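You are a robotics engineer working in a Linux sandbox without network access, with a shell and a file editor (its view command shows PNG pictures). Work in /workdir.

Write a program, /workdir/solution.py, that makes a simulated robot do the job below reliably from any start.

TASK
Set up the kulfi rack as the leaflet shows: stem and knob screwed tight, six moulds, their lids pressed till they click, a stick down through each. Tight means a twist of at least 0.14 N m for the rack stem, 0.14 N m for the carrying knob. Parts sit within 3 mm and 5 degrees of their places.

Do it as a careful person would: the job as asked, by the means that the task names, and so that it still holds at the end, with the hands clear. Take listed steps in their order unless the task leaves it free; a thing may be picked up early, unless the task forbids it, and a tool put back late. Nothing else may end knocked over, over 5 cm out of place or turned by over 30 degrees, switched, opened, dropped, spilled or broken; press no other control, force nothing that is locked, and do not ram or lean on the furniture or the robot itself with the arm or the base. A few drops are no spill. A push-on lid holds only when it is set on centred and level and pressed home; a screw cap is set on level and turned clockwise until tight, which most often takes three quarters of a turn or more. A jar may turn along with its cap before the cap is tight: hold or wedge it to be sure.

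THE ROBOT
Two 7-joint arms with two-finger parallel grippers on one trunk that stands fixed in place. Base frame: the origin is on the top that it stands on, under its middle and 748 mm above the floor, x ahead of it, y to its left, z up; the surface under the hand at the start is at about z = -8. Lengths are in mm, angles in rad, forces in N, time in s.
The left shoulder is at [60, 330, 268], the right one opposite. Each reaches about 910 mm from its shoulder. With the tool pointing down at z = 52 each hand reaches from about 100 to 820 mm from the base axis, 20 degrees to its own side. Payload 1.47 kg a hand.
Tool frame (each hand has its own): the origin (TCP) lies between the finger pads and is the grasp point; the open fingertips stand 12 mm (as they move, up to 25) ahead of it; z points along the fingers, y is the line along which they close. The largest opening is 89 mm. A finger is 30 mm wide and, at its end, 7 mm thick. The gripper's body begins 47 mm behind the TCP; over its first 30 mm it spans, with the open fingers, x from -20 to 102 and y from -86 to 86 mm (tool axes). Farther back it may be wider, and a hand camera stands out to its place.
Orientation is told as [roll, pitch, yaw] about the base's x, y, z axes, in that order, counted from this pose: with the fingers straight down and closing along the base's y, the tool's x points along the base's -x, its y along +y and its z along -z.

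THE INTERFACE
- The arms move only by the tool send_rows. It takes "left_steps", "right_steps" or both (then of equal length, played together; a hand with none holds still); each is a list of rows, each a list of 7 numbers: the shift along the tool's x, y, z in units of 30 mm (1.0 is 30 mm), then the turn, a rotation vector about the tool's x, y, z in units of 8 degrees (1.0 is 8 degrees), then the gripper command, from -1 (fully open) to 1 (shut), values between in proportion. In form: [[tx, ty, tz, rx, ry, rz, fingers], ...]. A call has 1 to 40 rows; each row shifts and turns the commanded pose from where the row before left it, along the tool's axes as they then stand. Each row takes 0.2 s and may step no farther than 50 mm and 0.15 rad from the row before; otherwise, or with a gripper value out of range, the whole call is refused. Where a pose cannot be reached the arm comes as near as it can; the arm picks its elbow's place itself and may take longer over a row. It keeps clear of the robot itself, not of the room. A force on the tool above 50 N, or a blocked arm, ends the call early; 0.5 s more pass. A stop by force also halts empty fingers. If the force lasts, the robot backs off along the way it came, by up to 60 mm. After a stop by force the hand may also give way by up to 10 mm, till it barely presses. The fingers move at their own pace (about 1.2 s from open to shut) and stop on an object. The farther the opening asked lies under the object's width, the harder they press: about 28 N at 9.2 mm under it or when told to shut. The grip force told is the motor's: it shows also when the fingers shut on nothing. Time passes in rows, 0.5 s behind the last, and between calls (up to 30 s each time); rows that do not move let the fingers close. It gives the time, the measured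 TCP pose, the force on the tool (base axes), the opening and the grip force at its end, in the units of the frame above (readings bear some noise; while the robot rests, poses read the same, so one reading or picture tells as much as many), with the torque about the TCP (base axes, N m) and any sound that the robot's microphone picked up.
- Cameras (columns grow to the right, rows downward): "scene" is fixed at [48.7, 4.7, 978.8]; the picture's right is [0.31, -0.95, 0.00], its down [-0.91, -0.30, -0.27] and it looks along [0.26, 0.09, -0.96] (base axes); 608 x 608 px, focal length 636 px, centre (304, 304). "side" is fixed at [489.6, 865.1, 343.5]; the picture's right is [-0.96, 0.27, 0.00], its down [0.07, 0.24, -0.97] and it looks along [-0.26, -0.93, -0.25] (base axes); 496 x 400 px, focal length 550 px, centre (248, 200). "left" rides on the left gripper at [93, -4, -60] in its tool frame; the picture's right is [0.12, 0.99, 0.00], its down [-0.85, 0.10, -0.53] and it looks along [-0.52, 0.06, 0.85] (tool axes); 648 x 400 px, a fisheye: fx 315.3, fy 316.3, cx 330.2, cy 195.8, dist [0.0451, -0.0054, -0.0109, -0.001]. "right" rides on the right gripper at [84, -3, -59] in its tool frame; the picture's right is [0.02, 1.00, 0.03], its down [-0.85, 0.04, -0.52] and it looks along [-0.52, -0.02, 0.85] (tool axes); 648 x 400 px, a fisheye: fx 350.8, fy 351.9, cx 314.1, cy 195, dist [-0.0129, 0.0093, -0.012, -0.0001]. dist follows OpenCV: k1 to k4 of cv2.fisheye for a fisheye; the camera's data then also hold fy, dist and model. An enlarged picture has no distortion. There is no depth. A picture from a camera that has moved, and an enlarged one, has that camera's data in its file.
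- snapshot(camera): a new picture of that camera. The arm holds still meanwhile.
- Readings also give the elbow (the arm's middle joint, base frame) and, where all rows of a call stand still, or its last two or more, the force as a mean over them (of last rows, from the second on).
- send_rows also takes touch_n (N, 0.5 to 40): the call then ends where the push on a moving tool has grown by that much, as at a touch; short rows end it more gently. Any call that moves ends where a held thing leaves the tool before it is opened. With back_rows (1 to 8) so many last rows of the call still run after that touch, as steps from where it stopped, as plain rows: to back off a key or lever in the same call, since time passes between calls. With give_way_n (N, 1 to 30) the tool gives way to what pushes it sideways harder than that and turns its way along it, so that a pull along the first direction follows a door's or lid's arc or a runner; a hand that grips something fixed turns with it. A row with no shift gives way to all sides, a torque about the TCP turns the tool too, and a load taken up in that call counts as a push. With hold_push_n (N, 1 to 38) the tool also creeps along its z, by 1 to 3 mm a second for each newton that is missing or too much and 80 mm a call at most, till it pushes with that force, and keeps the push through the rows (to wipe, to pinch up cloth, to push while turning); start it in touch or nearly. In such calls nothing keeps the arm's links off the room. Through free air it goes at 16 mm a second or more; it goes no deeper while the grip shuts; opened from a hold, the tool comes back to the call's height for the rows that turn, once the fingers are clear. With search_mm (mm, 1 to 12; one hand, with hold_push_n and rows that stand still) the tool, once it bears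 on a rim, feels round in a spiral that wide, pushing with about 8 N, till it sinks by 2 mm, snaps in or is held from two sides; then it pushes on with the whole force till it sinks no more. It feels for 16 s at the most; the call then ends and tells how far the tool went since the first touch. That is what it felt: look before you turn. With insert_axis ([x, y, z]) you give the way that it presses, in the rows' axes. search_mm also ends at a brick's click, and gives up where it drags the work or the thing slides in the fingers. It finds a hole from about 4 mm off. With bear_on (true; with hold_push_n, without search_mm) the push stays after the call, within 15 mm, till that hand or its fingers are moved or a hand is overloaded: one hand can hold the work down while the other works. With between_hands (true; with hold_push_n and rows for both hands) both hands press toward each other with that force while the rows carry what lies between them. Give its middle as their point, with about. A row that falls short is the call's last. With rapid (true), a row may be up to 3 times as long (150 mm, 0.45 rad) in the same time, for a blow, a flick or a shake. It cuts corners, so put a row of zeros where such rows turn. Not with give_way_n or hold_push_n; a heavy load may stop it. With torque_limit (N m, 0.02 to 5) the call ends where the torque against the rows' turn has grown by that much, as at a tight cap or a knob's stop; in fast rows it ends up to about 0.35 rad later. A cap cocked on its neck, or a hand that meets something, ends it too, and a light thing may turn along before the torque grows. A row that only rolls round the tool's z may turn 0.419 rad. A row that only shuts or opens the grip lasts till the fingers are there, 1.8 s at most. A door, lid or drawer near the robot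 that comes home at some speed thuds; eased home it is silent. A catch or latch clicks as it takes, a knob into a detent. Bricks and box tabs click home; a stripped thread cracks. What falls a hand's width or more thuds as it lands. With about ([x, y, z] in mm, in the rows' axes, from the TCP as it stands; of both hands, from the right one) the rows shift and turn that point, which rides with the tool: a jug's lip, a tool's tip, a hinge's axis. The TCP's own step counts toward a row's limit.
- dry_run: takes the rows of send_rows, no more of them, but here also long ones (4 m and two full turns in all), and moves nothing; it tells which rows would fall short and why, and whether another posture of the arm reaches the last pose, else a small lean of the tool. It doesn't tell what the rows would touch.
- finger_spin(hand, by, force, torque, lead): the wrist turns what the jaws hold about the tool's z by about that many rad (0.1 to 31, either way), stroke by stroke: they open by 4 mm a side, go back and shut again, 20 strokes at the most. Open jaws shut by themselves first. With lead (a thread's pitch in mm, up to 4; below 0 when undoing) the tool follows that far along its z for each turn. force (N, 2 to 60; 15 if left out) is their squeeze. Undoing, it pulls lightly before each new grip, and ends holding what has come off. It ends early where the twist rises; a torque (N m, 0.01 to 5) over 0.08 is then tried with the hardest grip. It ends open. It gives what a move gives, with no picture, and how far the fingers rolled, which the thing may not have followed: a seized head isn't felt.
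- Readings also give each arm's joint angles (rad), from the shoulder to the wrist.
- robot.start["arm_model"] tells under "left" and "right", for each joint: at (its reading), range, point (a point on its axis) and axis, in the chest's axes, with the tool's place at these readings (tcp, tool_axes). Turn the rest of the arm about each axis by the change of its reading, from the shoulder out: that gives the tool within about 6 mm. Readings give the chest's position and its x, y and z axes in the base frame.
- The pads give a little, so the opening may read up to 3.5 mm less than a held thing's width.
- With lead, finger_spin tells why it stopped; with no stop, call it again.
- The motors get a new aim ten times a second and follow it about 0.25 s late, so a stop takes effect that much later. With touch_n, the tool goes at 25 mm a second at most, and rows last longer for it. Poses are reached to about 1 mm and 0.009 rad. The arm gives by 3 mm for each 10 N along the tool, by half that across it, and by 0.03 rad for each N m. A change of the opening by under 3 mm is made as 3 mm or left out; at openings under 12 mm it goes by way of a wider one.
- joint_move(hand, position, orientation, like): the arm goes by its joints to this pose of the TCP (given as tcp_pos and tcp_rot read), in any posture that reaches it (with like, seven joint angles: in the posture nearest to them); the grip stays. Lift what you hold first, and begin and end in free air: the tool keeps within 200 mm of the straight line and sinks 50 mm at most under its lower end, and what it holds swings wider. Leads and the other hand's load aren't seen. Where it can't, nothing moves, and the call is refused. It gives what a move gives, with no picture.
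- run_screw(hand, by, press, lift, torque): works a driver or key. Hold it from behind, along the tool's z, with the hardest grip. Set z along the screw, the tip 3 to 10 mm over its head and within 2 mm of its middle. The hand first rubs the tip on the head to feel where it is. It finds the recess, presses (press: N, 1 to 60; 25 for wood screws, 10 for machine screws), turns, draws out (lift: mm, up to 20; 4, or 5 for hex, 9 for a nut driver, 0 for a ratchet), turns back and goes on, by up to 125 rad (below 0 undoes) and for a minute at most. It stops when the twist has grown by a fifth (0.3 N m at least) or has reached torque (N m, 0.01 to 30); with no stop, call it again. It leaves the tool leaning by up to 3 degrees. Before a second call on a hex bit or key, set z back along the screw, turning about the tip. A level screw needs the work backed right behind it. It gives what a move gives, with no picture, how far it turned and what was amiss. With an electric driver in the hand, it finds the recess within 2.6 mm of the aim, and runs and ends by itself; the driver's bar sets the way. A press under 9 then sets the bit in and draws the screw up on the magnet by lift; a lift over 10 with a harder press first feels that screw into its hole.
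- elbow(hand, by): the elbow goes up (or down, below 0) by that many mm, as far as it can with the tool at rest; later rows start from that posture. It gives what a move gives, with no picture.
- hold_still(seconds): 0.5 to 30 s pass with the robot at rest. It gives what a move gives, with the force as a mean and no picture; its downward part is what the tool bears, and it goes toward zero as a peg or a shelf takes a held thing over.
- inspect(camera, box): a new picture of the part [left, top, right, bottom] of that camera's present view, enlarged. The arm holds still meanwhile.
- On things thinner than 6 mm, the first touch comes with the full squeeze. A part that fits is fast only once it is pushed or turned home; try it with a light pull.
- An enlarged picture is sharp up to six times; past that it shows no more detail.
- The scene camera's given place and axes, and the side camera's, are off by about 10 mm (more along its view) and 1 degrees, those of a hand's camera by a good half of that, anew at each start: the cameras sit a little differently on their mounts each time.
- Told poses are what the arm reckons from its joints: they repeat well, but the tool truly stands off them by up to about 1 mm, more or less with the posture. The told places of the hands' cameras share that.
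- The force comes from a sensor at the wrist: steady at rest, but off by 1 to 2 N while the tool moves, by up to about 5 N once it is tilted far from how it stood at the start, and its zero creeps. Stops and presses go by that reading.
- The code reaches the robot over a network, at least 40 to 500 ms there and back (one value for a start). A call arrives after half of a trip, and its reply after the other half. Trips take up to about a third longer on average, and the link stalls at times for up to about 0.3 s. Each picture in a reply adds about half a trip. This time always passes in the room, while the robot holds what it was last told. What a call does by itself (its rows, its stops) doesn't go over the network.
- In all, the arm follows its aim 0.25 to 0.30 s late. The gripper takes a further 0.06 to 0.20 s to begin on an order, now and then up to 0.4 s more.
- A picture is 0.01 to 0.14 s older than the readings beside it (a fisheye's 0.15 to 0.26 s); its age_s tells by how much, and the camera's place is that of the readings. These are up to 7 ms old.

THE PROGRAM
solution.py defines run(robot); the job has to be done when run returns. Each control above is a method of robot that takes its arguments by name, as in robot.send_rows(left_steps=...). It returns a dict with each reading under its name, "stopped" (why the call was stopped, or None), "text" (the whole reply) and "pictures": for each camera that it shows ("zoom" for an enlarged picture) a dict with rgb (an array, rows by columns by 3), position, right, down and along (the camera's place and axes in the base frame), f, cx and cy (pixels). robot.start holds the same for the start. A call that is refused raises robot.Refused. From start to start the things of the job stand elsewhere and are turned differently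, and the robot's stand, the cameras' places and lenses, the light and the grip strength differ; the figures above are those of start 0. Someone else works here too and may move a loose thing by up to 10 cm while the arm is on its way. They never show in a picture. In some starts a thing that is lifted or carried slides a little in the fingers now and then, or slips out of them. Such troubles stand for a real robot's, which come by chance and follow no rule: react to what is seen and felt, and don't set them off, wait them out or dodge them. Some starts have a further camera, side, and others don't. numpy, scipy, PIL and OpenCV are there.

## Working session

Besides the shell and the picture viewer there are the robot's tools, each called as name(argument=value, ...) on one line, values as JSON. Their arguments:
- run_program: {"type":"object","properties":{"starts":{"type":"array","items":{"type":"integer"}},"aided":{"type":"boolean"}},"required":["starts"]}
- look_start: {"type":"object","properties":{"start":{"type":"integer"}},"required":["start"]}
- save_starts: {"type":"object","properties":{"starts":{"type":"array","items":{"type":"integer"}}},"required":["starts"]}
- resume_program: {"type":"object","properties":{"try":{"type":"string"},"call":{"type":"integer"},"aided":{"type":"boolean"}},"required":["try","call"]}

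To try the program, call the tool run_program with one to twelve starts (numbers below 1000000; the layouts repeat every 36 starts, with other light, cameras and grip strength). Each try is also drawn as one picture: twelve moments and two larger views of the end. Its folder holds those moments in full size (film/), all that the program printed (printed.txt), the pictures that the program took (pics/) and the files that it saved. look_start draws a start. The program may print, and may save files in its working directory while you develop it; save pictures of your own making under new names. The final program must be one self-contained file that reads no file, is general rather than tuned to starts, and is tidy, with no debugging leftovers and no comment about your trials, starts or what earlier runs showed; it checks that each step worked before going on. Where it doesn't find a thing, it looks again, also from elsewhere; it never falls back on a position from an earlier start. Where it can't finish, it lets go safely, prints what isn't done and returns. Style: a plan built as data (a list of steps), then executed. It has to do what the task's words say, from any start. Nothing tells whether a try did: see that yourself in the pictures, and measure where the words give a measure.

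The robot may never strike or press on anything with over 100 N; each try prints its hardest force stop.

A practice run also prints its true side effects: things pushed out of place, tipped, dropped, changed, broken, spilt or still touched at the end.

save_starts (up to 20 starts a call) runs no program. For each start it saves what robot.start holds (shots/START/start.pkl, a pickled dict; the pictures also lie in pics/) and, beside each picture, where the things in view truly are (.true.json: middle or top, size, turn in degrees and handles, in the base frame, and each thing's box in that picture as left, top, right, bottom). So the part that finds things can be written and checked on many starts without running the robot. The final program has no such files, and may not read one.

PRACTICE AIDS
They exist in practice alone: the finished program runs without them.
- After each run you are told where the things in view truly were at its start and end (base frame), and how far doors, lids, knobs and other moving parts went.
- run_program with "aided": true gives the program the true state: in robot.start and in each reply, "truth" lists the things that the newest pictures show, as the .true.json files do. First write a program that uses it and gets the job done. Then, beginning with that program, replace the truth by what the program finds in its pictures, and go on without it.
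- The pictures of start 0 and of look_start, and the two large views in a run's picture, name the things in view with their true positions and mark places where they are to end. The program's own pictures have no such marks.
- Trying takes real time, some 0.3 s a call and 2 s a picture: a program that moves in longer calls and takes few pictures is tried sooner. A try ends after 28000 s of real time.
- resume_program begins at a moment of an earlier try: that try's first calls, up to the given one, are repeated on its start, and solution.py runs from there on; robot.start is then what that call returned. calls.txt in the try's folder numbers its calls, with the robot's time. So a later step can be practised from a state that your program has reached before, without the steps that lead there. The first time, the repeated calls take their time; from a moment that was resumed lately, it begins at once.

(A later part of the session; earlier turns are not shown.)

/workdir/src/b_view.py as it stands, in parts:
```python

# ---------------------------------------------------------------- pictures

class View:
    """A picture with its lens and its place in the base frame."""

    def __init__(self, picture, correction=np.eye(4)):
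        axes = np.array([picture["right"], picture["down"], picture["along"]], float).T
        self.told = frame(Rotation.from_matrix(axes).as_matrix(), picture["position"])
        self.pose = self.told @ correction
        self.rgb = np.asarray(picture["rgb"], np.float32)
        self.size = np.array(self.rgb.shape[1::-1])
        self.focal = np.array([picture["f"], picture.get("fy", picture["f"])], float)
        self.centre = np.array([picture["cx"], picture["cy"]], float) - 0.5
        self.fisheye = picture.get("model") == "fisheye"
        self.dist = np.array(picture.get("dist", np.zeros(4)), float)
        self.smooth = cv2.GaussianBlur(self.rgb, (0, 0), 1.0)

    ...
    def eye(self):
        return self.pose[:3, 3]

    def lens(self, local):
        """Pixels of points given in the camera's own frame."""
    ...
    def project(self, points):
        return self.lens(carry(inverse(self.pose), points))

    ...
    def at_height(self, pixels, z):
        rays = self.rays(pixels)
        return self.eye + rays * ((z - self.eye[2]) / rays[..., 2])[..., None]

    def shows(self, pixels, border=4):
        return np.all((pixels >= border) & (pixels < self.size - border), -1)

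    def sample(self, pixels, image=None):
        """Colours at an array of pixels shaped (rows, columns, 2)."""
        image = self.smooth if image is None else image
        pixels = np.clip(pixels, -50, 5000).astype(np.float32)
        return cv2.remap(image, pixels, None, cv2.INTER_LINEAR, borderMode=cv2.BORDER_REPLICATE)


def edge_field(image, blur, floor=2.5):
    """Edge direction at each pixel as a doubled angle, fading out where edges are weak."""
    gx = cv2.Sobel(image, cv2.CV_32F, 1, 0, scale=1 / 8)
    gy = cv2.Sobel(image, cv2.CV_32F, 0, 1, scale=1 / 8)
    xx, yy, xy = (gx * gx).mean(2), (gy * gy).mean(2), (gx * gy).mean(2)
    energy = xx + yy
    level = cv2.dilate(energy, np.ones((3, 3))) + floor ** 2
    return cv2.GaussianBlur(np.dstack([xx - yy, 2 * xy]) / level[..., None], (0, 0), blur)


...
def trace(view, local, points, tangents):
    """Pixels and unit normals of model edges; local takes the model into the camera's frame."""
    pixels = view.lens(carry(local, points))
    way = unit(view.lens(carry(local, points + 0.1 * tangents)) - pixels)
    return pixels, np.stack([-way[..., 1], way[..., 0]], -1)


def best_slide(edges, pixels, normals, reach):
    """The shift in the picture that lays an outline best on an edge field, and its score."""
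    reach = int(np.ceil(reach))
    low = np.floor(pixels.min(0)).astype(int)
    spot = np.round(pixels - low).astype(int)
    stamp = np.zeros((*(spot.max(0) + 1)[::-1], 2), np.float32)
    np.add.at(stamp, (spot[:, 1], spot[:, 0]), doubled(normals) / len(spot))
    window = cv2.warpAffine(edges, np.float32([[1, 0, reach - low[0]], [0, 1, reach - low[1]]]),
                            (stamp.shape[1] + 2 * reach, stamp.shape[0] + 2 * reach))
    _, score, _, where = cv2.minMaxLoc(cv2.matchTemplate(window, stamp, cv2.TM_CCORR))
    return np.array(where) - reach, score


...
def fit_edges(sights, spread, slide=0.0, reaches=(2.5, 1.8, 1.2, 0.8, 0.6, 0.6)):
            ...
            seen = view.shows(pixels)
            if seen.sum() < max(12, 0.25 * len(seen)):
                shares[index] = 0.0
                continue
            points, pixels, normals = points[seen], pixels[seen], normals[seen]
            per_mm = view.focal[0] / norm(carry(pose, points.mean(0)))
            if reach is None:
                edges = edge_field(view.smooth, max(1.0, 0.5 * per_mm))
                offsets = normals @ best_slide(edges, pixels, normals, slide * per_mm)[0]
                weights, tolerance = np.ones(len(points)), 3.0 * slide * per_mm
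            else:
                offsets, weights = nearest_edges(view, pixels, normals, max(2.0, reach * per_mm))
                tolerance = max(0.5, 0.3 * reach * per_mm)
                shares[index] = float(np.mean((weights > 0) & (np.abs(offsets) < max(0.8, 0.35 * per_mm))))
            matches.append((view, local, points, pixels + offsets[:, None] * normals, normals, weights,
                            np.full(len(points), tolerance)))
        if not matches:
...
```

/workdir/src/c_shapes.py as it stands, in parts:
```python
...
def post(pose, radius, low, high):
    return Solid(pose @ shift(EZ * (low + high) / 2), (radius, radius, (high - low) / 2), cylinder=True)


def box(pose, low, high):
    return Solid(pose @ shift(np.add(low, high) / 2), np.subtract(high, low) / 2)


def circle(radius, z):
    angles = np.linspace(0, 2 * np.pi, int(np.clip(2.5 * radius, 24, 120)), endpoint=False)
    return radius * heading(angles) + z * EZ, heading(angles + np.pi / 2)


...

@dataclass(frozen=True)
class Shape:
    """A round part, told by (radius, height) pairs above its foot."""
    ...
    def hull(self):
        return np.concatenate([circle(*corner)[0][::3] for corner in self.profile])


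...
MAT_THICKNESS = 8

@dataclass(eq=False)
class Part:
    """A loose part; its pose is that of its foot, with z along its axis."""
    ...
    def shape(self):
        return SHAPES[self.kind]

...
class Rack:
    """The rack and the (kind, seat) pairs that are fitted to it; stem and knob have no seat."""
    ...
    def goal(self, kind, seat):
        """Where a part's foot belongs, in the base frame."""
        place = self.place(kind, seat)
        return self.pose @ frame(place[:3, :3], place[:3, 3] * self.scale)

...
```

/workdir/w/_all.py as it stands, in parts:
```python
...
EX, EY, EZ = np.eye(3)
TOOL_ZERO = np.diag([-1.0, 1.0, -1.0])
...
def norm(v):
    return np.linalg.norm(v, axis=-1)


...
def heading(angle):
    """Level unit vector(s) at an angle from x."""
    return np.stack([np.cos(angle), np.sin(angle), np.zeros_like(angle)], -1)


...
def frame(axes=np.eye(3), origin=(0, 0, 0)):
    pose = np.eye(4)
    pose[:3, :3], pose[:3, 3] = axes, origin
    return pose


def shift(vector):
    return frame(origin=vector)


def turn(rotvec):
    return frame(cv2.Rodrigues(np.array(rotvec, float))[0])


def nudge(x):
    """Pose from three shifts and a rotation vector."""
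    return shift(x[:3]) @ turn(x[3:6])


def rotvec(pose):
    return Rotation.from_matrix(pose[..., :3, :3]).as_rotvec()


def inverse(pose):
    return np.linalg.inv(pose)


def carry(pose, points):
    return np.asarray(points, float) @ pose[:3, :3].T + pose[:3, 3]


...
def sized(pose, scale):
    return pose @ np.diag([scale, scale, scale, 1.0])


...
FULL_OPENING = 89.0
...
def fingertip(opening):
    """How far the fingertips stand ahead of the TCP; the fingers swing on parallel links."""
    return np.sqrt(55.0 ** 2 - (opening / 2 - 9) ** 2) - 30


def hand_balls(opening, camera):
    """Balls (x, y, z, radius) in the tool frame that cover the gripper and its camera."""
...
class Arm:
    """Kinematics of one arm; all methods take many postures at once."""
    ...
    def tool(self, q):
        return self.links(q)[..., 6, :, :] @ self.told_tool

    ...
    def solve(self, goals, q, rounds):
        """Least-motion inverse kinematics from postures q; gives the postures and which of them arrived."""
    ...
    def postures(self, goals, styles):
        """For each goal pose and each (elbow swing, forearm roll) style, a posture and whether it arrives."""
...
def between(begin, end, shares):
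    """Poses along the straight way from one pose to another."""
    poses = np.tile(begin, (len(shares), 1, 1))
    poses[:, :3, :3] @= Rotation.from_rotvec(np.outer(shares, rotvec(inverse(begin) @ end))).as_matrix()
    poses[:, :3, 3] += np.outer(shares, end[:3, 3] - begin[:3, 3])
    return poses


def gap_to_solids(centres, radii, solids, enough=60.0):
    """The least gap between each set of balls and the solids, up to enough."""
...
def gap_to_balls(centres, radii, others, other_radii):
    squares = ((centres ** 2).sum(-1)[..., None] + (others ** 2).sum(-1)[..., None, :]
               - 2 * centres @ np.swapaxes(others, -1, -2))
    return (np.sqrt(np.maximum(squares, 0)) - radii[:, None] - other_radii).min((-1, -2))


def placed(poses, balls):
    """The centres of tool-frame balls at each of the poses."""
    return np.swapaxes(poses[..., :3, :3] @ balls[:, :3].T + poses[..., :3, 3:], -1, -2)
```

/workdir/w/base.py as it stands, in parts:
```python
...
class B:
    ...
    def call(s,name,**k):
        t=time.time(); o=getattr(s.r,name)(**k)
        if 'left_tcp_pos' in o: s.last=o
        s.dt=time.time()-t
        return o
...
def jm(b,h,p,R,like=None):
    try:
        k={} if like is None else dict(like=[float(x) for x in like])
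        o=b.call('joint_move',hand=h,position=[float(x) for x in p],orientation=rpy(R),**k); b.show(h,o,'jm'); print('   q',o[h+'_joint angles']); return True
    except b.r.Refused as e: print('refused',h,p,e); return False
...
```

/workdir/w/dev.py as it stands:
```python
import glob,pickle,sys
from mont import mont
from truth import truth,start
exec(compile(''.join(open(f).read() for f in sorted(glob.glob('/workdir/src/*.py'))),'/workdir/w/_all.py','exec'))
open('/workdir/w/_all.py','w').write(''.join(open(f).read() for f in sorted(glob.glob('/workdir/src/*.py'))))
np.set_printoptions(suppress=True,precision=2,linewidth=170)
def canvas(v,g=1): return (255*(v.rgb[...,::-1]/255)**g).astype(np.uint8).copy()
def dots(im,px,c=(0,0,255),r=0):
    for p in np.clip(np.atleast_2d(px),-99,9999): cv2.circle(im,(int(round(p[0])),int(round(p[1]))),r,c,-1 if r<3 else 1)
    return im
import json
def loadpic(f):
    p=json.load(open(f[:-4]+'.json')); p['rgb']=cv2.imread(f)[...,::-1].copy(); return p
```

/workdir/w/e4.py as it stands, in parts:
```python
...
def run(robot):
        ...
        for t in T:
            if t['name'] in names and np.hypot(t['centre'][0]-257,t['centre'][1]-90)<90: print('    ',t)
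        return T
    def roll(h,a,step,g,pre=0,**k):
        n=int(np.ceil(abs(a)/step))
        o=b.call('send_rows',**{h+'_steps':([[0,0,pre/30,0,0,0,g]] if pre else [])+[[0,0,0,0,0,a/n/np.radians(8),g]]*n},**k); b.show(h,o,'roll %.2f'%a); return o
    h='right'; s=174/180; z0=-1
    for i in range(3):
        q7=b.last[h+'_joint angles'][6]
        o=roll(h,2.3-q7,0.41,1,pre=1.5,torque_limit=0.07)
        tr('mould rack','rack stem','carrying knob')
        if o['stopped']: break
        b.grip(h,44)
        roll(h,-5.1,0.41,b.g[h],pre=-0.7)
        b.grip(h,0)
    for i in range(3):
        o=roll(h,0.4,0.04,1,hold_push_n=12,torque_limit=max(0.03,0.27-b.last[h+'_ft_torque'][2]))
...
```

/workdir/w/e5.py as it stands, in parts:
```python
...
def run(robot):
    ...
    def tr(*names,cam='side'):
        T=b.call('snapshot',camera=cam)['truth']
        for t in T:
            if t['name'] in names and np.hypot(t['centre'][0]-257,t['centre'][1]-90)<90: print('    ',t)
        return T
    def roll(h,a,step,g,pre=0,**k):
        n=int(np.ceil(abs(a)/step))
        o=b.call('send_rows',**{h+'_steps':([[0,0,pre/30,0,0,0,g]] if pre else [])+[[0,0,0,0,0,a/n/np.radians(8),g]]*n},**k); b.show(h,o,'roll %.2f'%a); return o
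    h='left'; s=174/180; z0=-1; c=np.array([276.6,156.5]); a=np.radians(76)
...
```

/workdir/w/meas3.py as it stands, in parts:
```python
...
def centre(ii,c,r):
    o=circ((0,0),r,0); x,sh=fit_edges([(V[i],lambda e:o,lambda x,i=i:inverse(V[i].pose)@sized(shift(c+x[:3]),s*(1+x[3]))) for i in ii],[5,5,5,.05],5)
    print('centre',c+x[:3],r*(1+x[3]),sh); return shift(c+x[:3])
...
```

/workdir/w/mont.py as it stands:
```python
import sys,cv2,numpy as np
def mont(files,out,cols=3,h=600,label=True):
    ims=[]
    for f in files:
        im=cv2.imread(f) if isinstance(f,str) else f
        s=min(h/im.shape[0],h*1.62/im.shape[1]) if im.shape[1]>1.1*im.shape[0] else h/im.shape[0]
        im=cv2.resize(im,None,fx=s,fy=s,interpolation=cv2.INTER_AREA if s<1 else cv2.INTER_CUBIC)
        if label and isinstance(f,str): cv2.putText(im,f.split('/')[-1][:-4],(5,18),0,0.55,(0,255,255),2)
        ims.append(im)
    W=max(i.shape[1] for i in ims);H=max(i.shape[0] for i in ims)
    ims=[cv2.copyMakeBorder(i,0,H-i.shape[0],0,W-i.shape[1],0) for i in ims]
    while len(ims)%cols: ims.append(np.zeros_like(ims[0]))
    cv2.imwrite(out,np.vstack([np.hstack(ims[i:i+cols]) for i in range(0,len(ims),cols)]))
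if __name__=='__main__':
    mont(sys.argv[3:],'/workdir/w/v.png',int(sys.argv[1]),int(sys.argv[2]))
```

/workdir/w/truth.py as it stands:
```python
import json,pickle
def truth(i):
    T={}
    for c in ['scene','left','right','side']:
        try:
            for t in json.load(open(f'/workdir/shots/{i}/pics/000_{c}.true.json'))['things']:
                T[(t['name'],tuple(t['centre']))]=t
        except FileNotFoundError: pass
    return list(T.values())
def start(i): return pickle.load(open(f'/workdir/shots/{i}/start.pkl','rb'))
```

View /workdir/w/v.png

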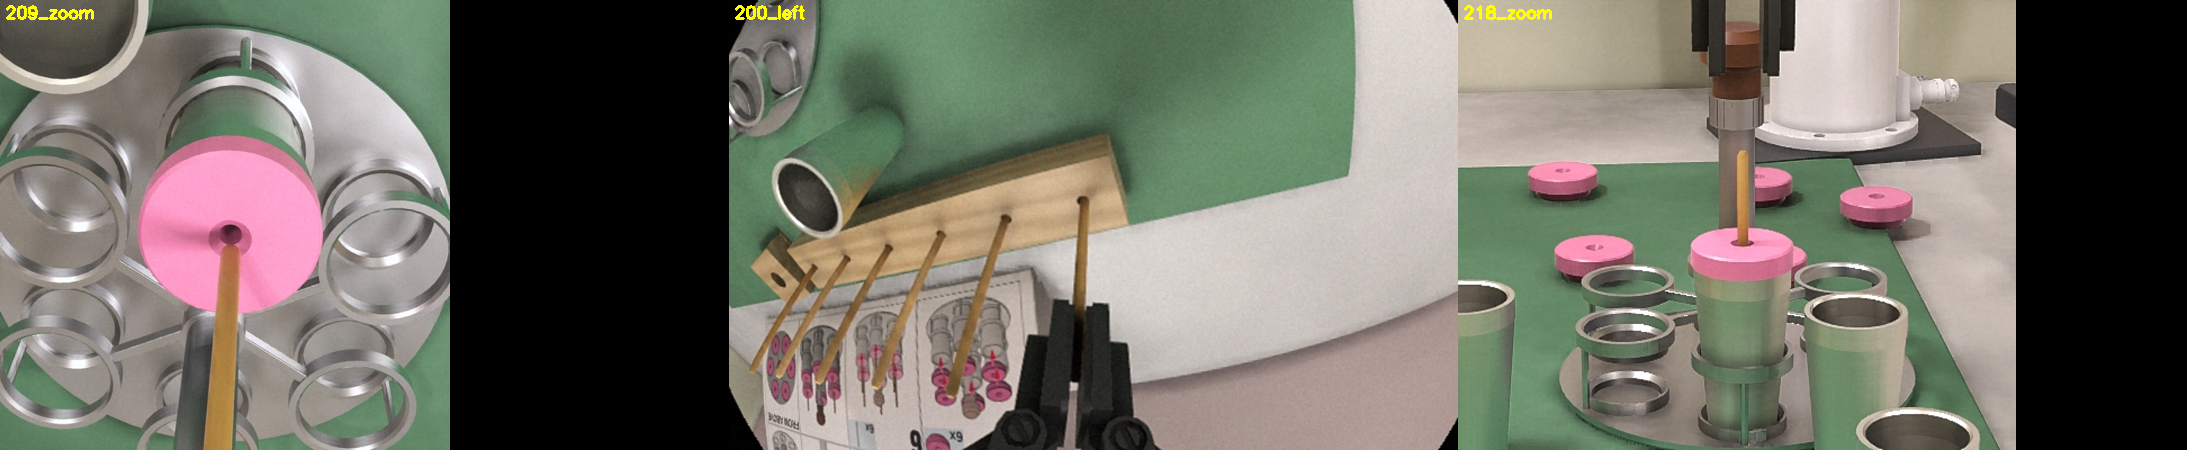

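```bash
cd /workdir; cat > src/e_hand.py <<'EOF'


# ---------------------------------------------------------------- hands

ROW_SHIFT, ROW_TURN = 30.0, np.radians(8)


class Trouble(Exception):
    """Something didn't go as planned."""


class Link:
    """The robot's controls and its newest readings."""

    def __init__(self, robot):
        self.robot, self.readings = robot, robot.start

    def call(self, control, **arguments):
        plain = {name: np.asarray(value).tolist() for name, value in arguments.items()}
        try:
            reply = getattr(self.robot, control)(**plain)
        except self.robot.Refused as refusal:
            raise Trouble(f"{control} was refused: {refusal}") from None
        if "left_tcp_pos" in reply:
            self.readings = reply
        return reply

    def snapshot(self, camera):
        return self.call("snapshot", camera=camera)["pictures"][camera]

    def enlarge(self, camera, size, pixels):
        """An enlarged picture of the square round some pixels."""
        middle = np.clip((pixels.min(0) + pixels.max(0)) / 2, 0, size)
        half = max(np.ptp(pixels, axis=0).max() / 2, size.max() / 12)
        corners = np.clip([middle - half, middle + half], 0, size)
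        return self.call("inspect", camera=camera, box=corners.ravel().astype(int))["pictures"]["zoom"]


class Hand:
    """An arm with its gripper and camera."""

    def __init__(self, link, name):
        self.link, self.name, self.arm = link, name, Arm(link.readings, name)
        self.wide = View(link.readings["pictures"][name])
        self.mount = inverse(self.pose) @ self.wide.told
        self.correction = np.eye(4)
        self.opening = self.width
        self.parked = self.joints
        self.held = None    # a Part whose pose is in the tool's frame

    def reading(self, key):
        return np.array(self.link.readings[f"{self.name}_{key}"], float)

    @property
    def pose(self):
        axes = Rotation.from_euler("xyz", self.reading("tcp_rot")).as_matrix() @ TOOL_ZERO
        return frame(axes, self.reading("tcp_pos"))

    @property
    def joints(self):
        return self.reading("joint angles")

    @property
    def width(self):
        return float(np.clip(self.reading("width"), 0, FULL_OPENING))

    @property
    def camera(self):
        return self.mount @ self.correction

    def balls(self, *openings):
        return np.unique(np.vstack([hand_balls(opening, self.mount[:3, 3]) for opening in openings]), axis=0)

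    def fingers(self):
        """The fingers as solids, for telling what they hide."""
        half, tip = self.width / 2, fingertip(self.width)
        return [box(self.pose @ turn(EZ * side), (-15, half, tip - back), (15, half + out, tip - front))
                for side in (0, np.pi) for out, back, front in ((8, 40, 0), (14, 40, 10), (38, 90, 40))]

    def send(self, steps, **options):
        """Play steps of (shift in mm, rotation vector in rad) in the tool's axes."""
        rows = np.c_[np.array(steps) / np.repeat([ROW_SHIFT, ROW_TURN], 3),
                     np.full(len(steps), 1 - 2 * self.opening / FULL_OPENING)]
        return self.link.call("send_rows", **{f"{self.name}_steps": rows}, **options)

    def steps_to(self, goal, stride):
        offset = inverse(self.pose) @ goal
        count = int(np.clip(np.ceil(max(norm(offset[:3, 3]) / stride, norm(rotvec(offset)) / 0.12)), 1, 40))
        poses = between(self.pose, goal, np.linspace(0, 1, count + 1))
        steps = inverse(poses[:-1]) @ poses[1:]
        return np.c_[steps[:, :3, 3], rotvec(steps)]

    def short_of(self, goal):
        return float(norm(goal[:3, 3] - self.pose[:3, 3]))

    def move(self, goal, tolerance=3.0, stride=40.0):
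        """Go straight through free air."""
        for _ in range(3):
            stopped = self.send(self.steps_to(goal, stride))["stopped"]
            if stopped:
                raise Trouble(stopped)
            if self.short_of(goal) < tolerance:
                return
        if self.short_of(goal) > tolerance + 2:
            raise Trouble("the arm fell short")

    def feel(self, goal, force, stride=4.0):
        """Go straight and slowly, till the goal or a touch of that force."""
        return self.send(self.steps_to(goal, stride), touch_n=force)

    def swing(self, pose, joints):
        """Go by the joints."""
        angles = Rotation.from_matrix(pose[:3, :3] @ TOOL_ZERO).as_euler("xyz")
        reply = self.link.call("joint_move", hand=self.name, position=pose[:3, 3], orientation=angles, like=joints)
        if reply["stopped"]:
            raise Trouble(reply["stopped"])

    def grip(self, opening):
        opening = min(opening, FULL_OPENING)
        if abs(opening - self.opening) > 1:
            self.opening = opening
            self.send(np.zeros((1, 6)))

    def settle(self):
        self.link.call("hold_still", seconds=0.5)

    def look(self, points=None, border=0.0):
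        """A picture from the resting hand, enlarged round the points if any are given."""
        if points is None:
            return View(self.link.snapshot(self.name), self.correction, self.fingers())
        local = carry(inverse(self.pose @ self.camera), points)
        pixels = self.wide.lens(np.vstack([local - (border, border, 0), local + (border, border, 0)]))
        return View(self.link.enlarge(self.name, self.wide.size, pixels), self.correction, self.fingers())
EOF
cat > src/f_world.py <<'EOF'


# ---------------------------------------------------------------- the room

SHOULDERS = (shift((60, 330, 0)), shift((60, -330, 0)))
ROBOT_BODY = [post(np.eye(4), 57, -20, 55), post(np.eye(4), 45, 55, 85), post(np.eye(4), 22, 85, 1400),
              box(np.eye(4), (-95, -28, 78), (72, 28, 115)),
              *(box(foot, (-81, -81, -20), (81, 81, 0)) for foot in SHOULDERS),
              *(post(foot, radius, 0, top) for foot in SHOULDERS for radius, top in ((66, 11), (52, 150)))]


class World:
    """What is known of the table. The mat's pose is the middle of its top, with x away from the robot."""

    def __init__(self, mat, mat_half):
        self.mat, self.mat_half = mat, mat_half
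        self.rack = None
        self.loose = []
        self.blocks = []
        self.surveyed = False

    @property
    def scale(self):
        return self.rack.scale

    def inside_mat(self, points):
        """How far points lie within the mat's edge; below zero off the mat."""
        return (self.mat_half - np.abs(carry(inverse(self.mat), points)[..., :2])).min(-1)

    def ground(self, points):
        return self.mat[2, 3] - MAT_THICKNESS * (self.inside_mat(points) < 0)

    def floor(self):
        return [box(self.mat, (*-self.mat_half, -50), (*self.mat_half, 0)),
                box(self.mat, (-2000, -2000, -500), (2000, 2000, -MAT_THICKNESS))]

    def fixtures(self):
        """The robot's body, the two walls and the leaflet, which leans back behind the mat."""
        leaflet = self.mat @ shift((192, 0, -MAT_THICKNESS)) @ turn(EY * np.radians(25))
        return ROBOT_BODY + [box(self.mat, (-2000, -1200, -500), (2000, -610, 2000)),
                             box(self.mat, (400, -2000, -500), (1000, 2000, 2000)),
                             box(leaflet, (0, -230, -80), (150, 235, 315))]

    def things(self, *without):
        """The kit as solids; till it has been surveyed, all the space in which it may stand."""
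        if not self.surveyed:
            return [box(self.mat, (-2000, -2000, -50), (2000, 2000, 135))]
        solids = [] if any(self.rack is thing for thing in without) else self.rack.solids()
        return solids + [solid for part in self.loose + self.blocks if part not in without
                         for solid in part.shape.solids(part.pose, self.scale)]


# ---------------------------------------------------------------- getting about

STYLES = np.array([(0, 0), (0.7, 0), (-0.7, 0), (1.4, 0), (-1.4, 0), (0, np.pi)])
SPINS = np.array([turn(EZ * angle) for angle in np.linspace(0, 2 * np.pi, 36, endpoint=False)])
LIFTS = np.arange(0, 281, 35)
TRAVEL_GAP = 20.0


@dataclass
class Station:
    """A tool pose that a hand can reach in a straight line from a hover, and its posture at the hover."""
    hand: Hand
    choice: int
    pose: np.ndarray
    hover: np.ndarray
    joints: np.ndarray
    merit: float


def best(stations):
    return max(filter(None, stations), key=lambda station: station.merit, default=None)


class Pilot:
    """Chooses postures and ways that keep clear of everything. One hand works while the other is parked."""

    def __init__(self, hands, world):
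        self.hands, self.world = hands, world
        self.working = None
        self.shunned = []
        self.dice = np.random.default_rng(0)

    def other(self, hand):
        return self.hands[hand is self.hands[0]]

    def loaded_balls(self, hand):
        """The hand's balls as it is now, with what it holds."""
        if hand.held is None:
            return hand.balls(hand.width)
        hull = carry(sized(hand.held.pose, self.world.scale), hand.held.shape.hull())
        return np.vstack([hand.balls(hand.width), np.c_[hull, np.ones(len(hull))]])

    def arm_gaps(self, hand, q, balls):
        """For each posture, the least gap of the arm to the room and of arm and hand to the robot itself."""
        world, arm, other = self.world, hand.arm, self.other(hand)
        own, radii, links = arm.balls(q), arm.ball_radii, arm.ball_links
        room = gap_to_solids(own[:, 4:], radii[4:], world.floor() + world.fixtures() + world.things())
        moving, sizes = np.hstack([own, placed(arm.tool(q), balls)]), np.r_[radii, balls[:, 3]]
        outer = np.r_[links >= 6, np.ones(len(balls), bool)]
        itself = gap_to_balls(moving[:, outer], sizes[outer], own[:, links <= 2], radii[links <= 2])
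        far = other.balls(FULL_OPENING)
        far_centres = np.vstack([other.arm.balls(other.parked), placed(other.arm.tool(other.parked), far)])
        across = gap_to_balls(moving, sizes, far_centres, np.r_[radii, far[:, 3]]) - 30
        return np.minimum.reduce([room, itself, across])

    def gaps(self, hand, q):
        world, balls = self.world, self.loaded_balls(hand)
        solids = world.floor() + world.fixtures() + world.things()
        return np.minimum(self.arm_gaps(hand, q, balls),
                          gap_to_solids(placed(hand.arm.tool(q), balls), balls[:, 3], solids))

    def station(self, hand, poses, rise, balls, things, bonus=0.0, least_gap=1.0):
        """The best of some tool poses for a hand, each to be reached from a hover that lies off it by rise."""
        world, arm = self.world, hand.arm
        way = np.linspace(0, 1, int(norm(rise) / 15) + 2)[:, None, None, None] * rise
        centres = placed(poses, balls)
        gaps = gap_to_solids(centres + way, balls[:, 3], world.fixtures() + things, least_gap + 8).min(0)
        fits = (gaps > least_gap) & (gap_to_solids(centres, balls[:, 3], world.floor()) > 0)
        choices = np.flatnonzero(fits & (norm(poses[:, :3, 3] - arm.shoulder) < 900))
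        if not len(choices):
            return None
        low, arrived = arm.postures(poses[choices], STYLES)
        good = arrived & (arm.leeway(low) > 0.08)
        low, choices = low[good], np.repeat(choices, len(STYLES))[good]
        if not len(choices):
            return None
        high, arrived = arm.solve(shift(rise) @ poses[choices], low, 6)
        bulky = balls[balls[:, 3] > 10]
        room = np.minimum(self.arm_gaps(hand, low, bulky), self.arm_gaps(hand, high, bulky))
        leeway = np.minimum(arm.leeway(low), arm.leeway(high))
        merit = ((gaps + bonus)[choices] + 0.15 * np.minimum(room, 45) + 8 * np.minimum(leeway, 0.4)
                 - 0.8 * norm(high - hand.joints) - 0.7 * np.abs(high[:, 2]))
        for posture in self.shunned:
            merit -= 10 * np.exp(-(norm(high - posture) / 0.6) ** 2)
        good = arrived & (room > 5) & (leeway > 0.08) & (np.abs(high - low).max(1) < 0.9)
        if not good.any():
            return None
        k = np.where(good, merit, -np.inf).argmax()
        return Station(hand, choices[k], poses[choices[k]], shift(rise) @ poses[choices[k]], high[k], merit[k])

    def passable(self, hand, begin, end):
        """Whether the way by the joints is clear; near its ends it may be as close as they are."""
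        q = np.linspace(begin, end, int(norm((end - begin) * (20, 20, 14, 14, 12, 12, 5))) + 6)
        places = hand.arm.tool(q)[:, :3, 3]
        if (norm(places - np.linspace(places[0], places[-1], len(q))).max() > 170
                or places[:, 2].min() < min(places[0, 2], places[-1, 2]) - 35):
            return False
        gaps = self.gaps(hand, q)
        near_ends = [gaps[k] - 1.5 + 0.1 * norm(places - places[k]) for k in (0, -1)]
        return bool(np.all(gaps > np.minimum(TRAVEL_GAP, np.minimum(*near_ends))))

    def ladder(self, hand, q):
        """The postures straight above one, as far up as the way is free."""
        rungs = [q]
        for lift in LIFTS[1:]:
            found, arrived = hand.arm.solve((shift(EZ * lift) @ hand.arm.tool(q))[None], rungs[-1:], 4)
            if not arrived[0] or hand.arm.leeway(found[0]) < min(0.06, hand.arm.leeway(q) - 0.01):
                break
            rungs.append(found[0])
        gaps = self.gaps(hand, np.array(rungs))
        return rungs[:np.cumprod(gaps > min(gaps[0] - 1, 2)).sum()]

    def routes(self, hand, goal):
        """Ways to a posture, the short ones first: up, by the joints, perhaps over other postures, and down."""
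        ups, downs = self.ladder(hand, hand.joints), self.ladder(hand, goal)
        for i, j in sorted(itertools.product(range(len(ups)), range(len(downs))),
                           key=lambda pair: sum(pair) + 3 * np.count_nonzero(pair)):
            yield i, j, [ups[i], downs[j]]
        for spread in np.linspace(0.2, 0.9, 250):
            i, j = self.dice.integers(len(ups)), self.dice.integers(len(downs))
            stops = np.linspace(ups[i], downs[j], self.dice.integers(3, 5))[1:-1]
            stops += spread * self.dice.normal(size=stops.shape) * (1, 0.7, 0.7, 0.7, 0.7, 0.7, 1)
            if hand.arm.leeway(stops).min() > 0.1 and self.gaps(hand, stops).min() > TRAVEL_GAP:
                yield i, j, [ups[i], *stops, downs[j]]

    def travel(self, hand, pose, joints):
        for up, down, route in self.routes(hand, joints):
            if all(self.passable(hand, *leg) for leg in zip(route, route[1:])):
                if up:
                    hand.move(shift(EZ * LIFTS[up]) @ hand.pose)
                for stop in route[1:-1]:
                    hand.swing(hand.arm.tool(stop), stop)
                hand.swing(shift(EZ * LIFTS[down]) @ pose, route[-1])
                if down:
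                    hand.move(pose)
                return
        raise Trouble("no clear way was found")

    def park(self):
        hand = self.working
        if hand is not None:
            self.travel(hand, hand.arm.tool(hand.parked), hand.parked)
        self.working = None

    def go(self, station):
        """Take a hand to its hover, after parking the other one."""
        if station.hand is not self.working:
            self.park()
        self.working = station.hand
        self.shunned.append(station.joints)
        self.travel(station.hand, station.hover, station.joints)
        self.shunned.pop()

    def choose_parking(self, hand):
        """Move a hand off to its own end of the mat, where it will wait from now on."""
        poses = np.concatenate([self.world.mat @ shift((x, -hand.arm.side * y, 360)) @ SPINS[::3] @ frame(TOOL_ZERO)
                                for x in (-40, 60, 160) for y in (420, 470, 520)])
        aside = np.abs(carry(inverse(self.world.mat), poses[:, :3, 3])[:, 1])
        station = self.station(hand, poses, 0 * EZ, hand.balls(FULL_OPENING), self.world.things(), 0.04 * aside, 35)
        if station is None:
            raise Trouble("no place to park was found")
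        self.travel(hand, station.pose, station.joints)
        hand.parked = hand.joints

    def lookout(self, hand, target, distance, slant, bearing=None):
        """A station from which a hand's camera faces a target, if it can from that bearing."""
        camera = turn(EY * slant) @ frame(np.array([EY, EX, -EZ]).T * (-1, -1, 1), EZ * distance)
        poses = shift(target) @ SPINS @ camera @ inverse(hand.camera)
        bonus = 0.0 if bearing is None else 12 * SPINS[:, :3, 0] @ heading(bearing)
        return self.station(hand, poses, 0 * EZ, self.loaded_balls(hand), self.world.things(), bonus, 12)
EOF
python - <<'EOF'
s=open('/workdir/src/b_view.py').read()
s=s.replace('''    """A picture with its lens and its place in the base frame."""

    def __init__(self, picture, correction=np.eye(4)):''','''    """A picture with its lens, its place in the base frame and the fingers that stand in it."""

    def __init__(self, picture, correction=np.eye(4), fingers=()):''')
s=s.replace('''        self.pose = self.told @ correction
''','''        self.pose, self.fingers = self.told @ correction, list(fingers)
''')
s=s.replace('''borderMode=cv2.BORDER_REPLICATE)

''','''borderMode=cv2.BORDER_REPLICATE)

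    def from_above(self, centre, span):
        """The picture as if the camera looked straight down, with a pixel to the mm at the centre's height."""
        steps = np.arange(-span, span + 1.0)
        pixels = self.project(centre + steps[:, None] * EX - steps[:, None, None] * EY)
        x, y, z = self.eye - centre
        return View({"rgb": self.sample(pixels, self.rgb) * self.shows(pixels, 0)[..., None],
                     "position": self.eye, "right": EX, "down": -EY, "along": -EZ,
                     "f": z, "cx": span + 0.5 + x, "cy": span + 0.5 - y})

''',1)
s=s.replace('''def best_slide(edges, pixels, normals, reach):
    """The shift in the picture that lays an outline best on an edge field, and its score."""
    reach = int(np.ceil(reach))
''','''def slide_scores(edges, pixels, normals, reach):
    """How well an outline lies on an edge field, for each shift of up to reach pixels."""
''')
s=s.replace('''    _, score, _, where = cv2.minMaxLoc(cv2.matchTemplate(window, stamp, cv2.TM_CCORR))
    return np.array(where) - reach, score
''','''    return cv2.matchTemplate(window, stamp, cv2.TM_CCORR)


def best_slide(edges, pixels, normals, reach):
    return np.array(cv2.minMaxLoc(slide_scores(edges, pixels, normals, reach))[3]) - reach
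''')
s=s.replace("normals, slide * per_mm)[0]","normals, int(slide * per_mm) + 1)")
open('/workdir/src/b_view.py','w').write(s)
s=open('/workdir/src/c_shapes.py').read()
s=s.replace('''        return np.concatenate([circle(*corner)[0][::3] for corner in self.profile])''','''        return np.concatenate([circle(radius, z)[0][::4] for radius, low, high in self.bulk
                               for z in np.linspace(low, high, int((high - low) / 25) + 2)])''')
s=s.replace("@dataclass\nclass Rack","@dataclass(eq=False)\nclass Rack")
open('/workdir/src/c_shapes.py','w').write(s)
EOF
cat > src/g_find.py <<'EOF'


# ---------------------------------------------------------------- finding things in pictures

def find_mat(view):
    """The green mat's pose and half sizes."""
    flat = view.from_above(np.array([350.0, 0, 0]), 700)
    red, green, blue = np.moveaxis(flat.smooth, 2, 0)
    mask = ((green > 1.2 * red) & (green > 1.1 * blue) & (green > 25)).astype(np.uint8)
    pixels = np.argwhere(cv2.morphologyEx(mask, cv2.MORPH_OPEN, np.ones((11, 11)))[::2, ::2])[:, ::-1] * 2
    if len(pixels) < 10000:
        raise Trouble("the mat wasn't found")
    middle, size, angle = cv2.minAreaRect(flat.at_height(pixels, 0)[:, :2].astype(np.float32))
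    angle = (angle + 90 * (size[0] > size[1]) + 90) % 180 - 90
    return shift((*middle, 0)) @ turn(EZ * np.radians(angle)), np.sort(size) / 2


def candidates(view, outline, rests, centre, span, tile, least):
    """Where a model may rest within span of a centre: (score, pose) pairs, the best first.

    rests are the model's sized poses over the base frame's origin, all of about one height.
    """
    height = np.median(carry(rests[0], outline(carry(inverse(rests[0]), EZ * 500))[0])[:, 2])
    flat = view.from_above(np.array([*centre[:2], height]), span + 100)
    edges = edge_field(flat.smooth, 1.0)
    count = int(np.ceil(2 * span / tile))
    reach = int(span / count) + 1
    found = []
    for offset in itertools.product(np.linspace(-span, span, 2 * count + 1)[1::2], repeat=2):
        poses = shift((*(centre[:2] + offset), 0)) @ np.array(rests)
        scores = np.array([slide_scores(edges, *trace(flat, inverse(flat.pose) @ pose,
                                                      *outline(carry(inverse(pose), view.eye))), reach)
                           for pose in poses])
        top = scores.max(0)
        for row, column in np.argwhere((top > least) & (top == cv2.dilate(top, np.ones((21, 21))))):
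            found.append((top[row, column],
                          shift((column - reach, reach - row, 0)) @ poses[scores[:, row, column].argmax()]))
    return sorted(found, key=lambda pair: -pair[0])


def unsized(pose):
    """A sized pose split into a plain one and its scale."""
    scale = float(norm(pose[:3, 0]))
    return sized(pose, 1 / scale), scale


def about(axes, x):
    """The motion that a nudge makes when it is given in a frame's axes."""
    return axes @ nudge(x) @ inverse(axes)


def find_rack(view, centre, span):
    """The empty rack as one picture shows it, or None."""
    outline = Rack(np.eye(4), 1.0).outline
    rests = [sized(turn(EZ * np.radians(angle)), scale) for angle in range(0, 60, 3)
             for scale in np.linspace(0.91, 1.09, 7)]
    for score, pose in candidates(view, outline, rests, centre, span, 2 * span, 0.1)[:1]:
        return score, Rack(*unsized(pose))
EOF
cd w; cat > t.py <<'EOF'
from dev import *
import time
for i in list(range(36))+[36,51,54]:
    v=View(start(i)['pictures']['scene']); t=time.time(); M,h=find_mat(v); t1=time.time()
    r=[t for t in truth(i) if t['name']=='mould rack'][0]
    outline = Rack(np.eye(4), 1.0).outline
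    rests = [sized(turn(EZ * np.radians(angle)), scale) for angle in range(0, 60, 3) for scale in np.linspace(0.91, 1.09, 7)]
    c=candidates(v,outline,rests,carry(M,(-90,0,0)),220,1000,0.02)
    P,s=unsized(c[0][1]); others=[a for a,p in c if norm(p[:3,3]-P[:3,3])>20]
    print(i,h*2,'%.2f %.2f'%(c[0][0],others[0]),P[:2,3]-r['centre'][:2],'ds %.3f'%(s-r['size'][0]/180),'dyaw %.1f'%((np.degrees(rotvec(P)[2])-r['yaw']+30)%60-30),'%.1f %.1f'%(t1-t,time.time()-t1))
EOF
python t.py
```

```text
0 [353.92 762.96] 0.31 0.14 [4.81 7.16] ds 0.003 dyaw 1.0 0.6 7.2
1 [357.95 766.91] 0.36 0.16 [9.7 8.6] ds 0.024 dyaw 0.0 0.3 5.9
2 [334.94 743.66] 0.31 0.13 [12.26 -9.61] ds -0.021 dyaw 0.0 0.4 5.6
3 [336.24 744.  ] 0.31 0.14 [10.2  -6.98] ds 0.020 dyaw 0.0 0.4 5.3
4 [355.65 739.85] 0.35 0.15 [9.55 8.41] ds 0.018 dyaw 0.0 0.3 5.0
5 [342.77 788.22] 0.32 0.14 [-3.6  25.06] ds -0.009 dyaw 1.0 0.4 4.9
6 [359.47 792.12] 0.35 0.19 [13.95 -7.31] ds 0.007 dyaw -1.0 0.3 7.1
7 [337.03 780.01] 0.36 0.13 [-11.3   -0.72] ds 0.009 dyaw 1.0 0.4 5.7
8 [337.81 799.53] 0.33 0.15 [  7.83 -15.14] ds 0.016 dyaw -2.0 0.4 5.9
9 [353.06 738.13] 0.32 0.14 [  9.16 -11.51] ds -0.013 dyaw 0.0 0.3 4.9
10 [347.77 790.61] 0.35 0.15 [0.47 7.84] ds 0.001 dyaw 1.0 0.3 5.4
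11 [349.39 753.3 ] 0.35 0.12 [ 0.18 -2.6 ] ds 0.018 dyaw 1.0 0.4 5.2
12 [346.55 749.  ] 0.34 0.14 [ 6.06 19.18] ds -0.012 dyaw 1.0 0.4 5.1
13 [343.38 795.17] 0.32 0.12 [19.39 18.64] ds 0.013 dyaw -1.0 0.4 6.2
14 [334.33 781.36] 0.34 0.15 [-2.3  -7.03] ds -0.017 dyaw -2.0 0.4 6.1
15 [340.31 775.63] 0.32 0.15 [-19.34   4.39] ds -0.019 dyaw 1.0 0.4 5.5
16 [360.55 778.96] 0.32 0.16 [-0.63 12.72] ds 0.013 dyaw 2.0 0.3 5.4
17 [342.39 781.87] 0.33 0.13 [-0.42 21.99] ds 0.002 dyaw 0.0 0.4 4.5
18 [332.7  729.52] 0.31 0.13 [  8.49 -45.7 ] ds -0.049 dyaw 0.0 0.4 5.4
19 [339.65 771.33] 0.33 0.14 [ 0.62 -1.48] ds 0.007 dyaw 0.0 0.4 4.9
20 [356.87 792.83] 0.32 0.16 [-16.65  -6.79] ds 0.007 dyaw 1.0 0.3 4.7
21 [340.38 751.27] 0.27 0.17 [10.51 13.51] ds 0.001 dyaw -2.0 0.4 5.2
22 [332.35 740.66] 0.33 0.12 [-24.18   2.86] ds 0.009 dyaw -1.0 0.4 5.7
23 [340.85 756.05] 0.33 0.19 [-9.62 -2.76] ds 0.034 dyaw 1.0 0.4 8.1
24 [345.63 755.66] 0.35 0.15 [11.81  0.92] ds -0.010 dyaw 0.0 0.6 7.4
25 [336.36 777.18] 0.36 0.15 [-6.01  4.03] ds -0.022 dyaw 1.0 0.4 5.7
26 [349.39 796.02] 0.34 0.13 [-8.14 16.13] ds 0.031 dyaw 1.0 0.3 5.7
27 [352.55 749.97] 0.32 0.13 [10.39  5.39] ds -0.010 dyaw -1.0 0.4 5.7
28 [352.12 774.92] 0.30 0.14 [ -5.42 -24.6 ] ds 0.003 dyaw 0.0 0.4 6.1
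29 [350.28 775.06] 0.35 0.14 [6.52 8.63] ds 0.004 dyaw 0.0 0.3 5.5
30 [350.78 786.81] 0.36 0.14 [ 11.21 -20.16] ds -0.008 dyaw 0.0 0.4 5.4
31 [354.37 770.44] 0.32 0.14 [-8.44 -0.26] ds 0.004 dyaw -2.0 0.5 5.6
32 [328.9  749.85] 0.34 0.14 [-15.37   4.11] ds -0.004 dyaw -1.0 0.4 6.0
33 [331.78 772.75] 0.36 0.17 [-2.02 23.6 ] ds -0.008 dyaw 2.0 0.4 5.1
34 [342.28 747.36] 0.27 0.13 [ 3.44 -8.09] ds -0.011 dyaw 2.0 0.3 5.2
35 [346.1  803.13] 0.34 0.15 [  6.49 -22.68] ds 0.013 dyaw -1.0 0.4 5.8
36 [349.91 751.45] 0.34 0.13 [-0.29 -5.94] ds 0.003 dyaw 1.0 0.4 5.3
51 [353.85 795.38] 0.31 0.15 [-12.08   0.68] ds 0.011 dyaw -2.0 0.4 6.1
54 [331.19 732.95] 0.31 0.12 [-12.14  -7.68] ds -0.019 dyaw -3.0 0.4 4.9
```

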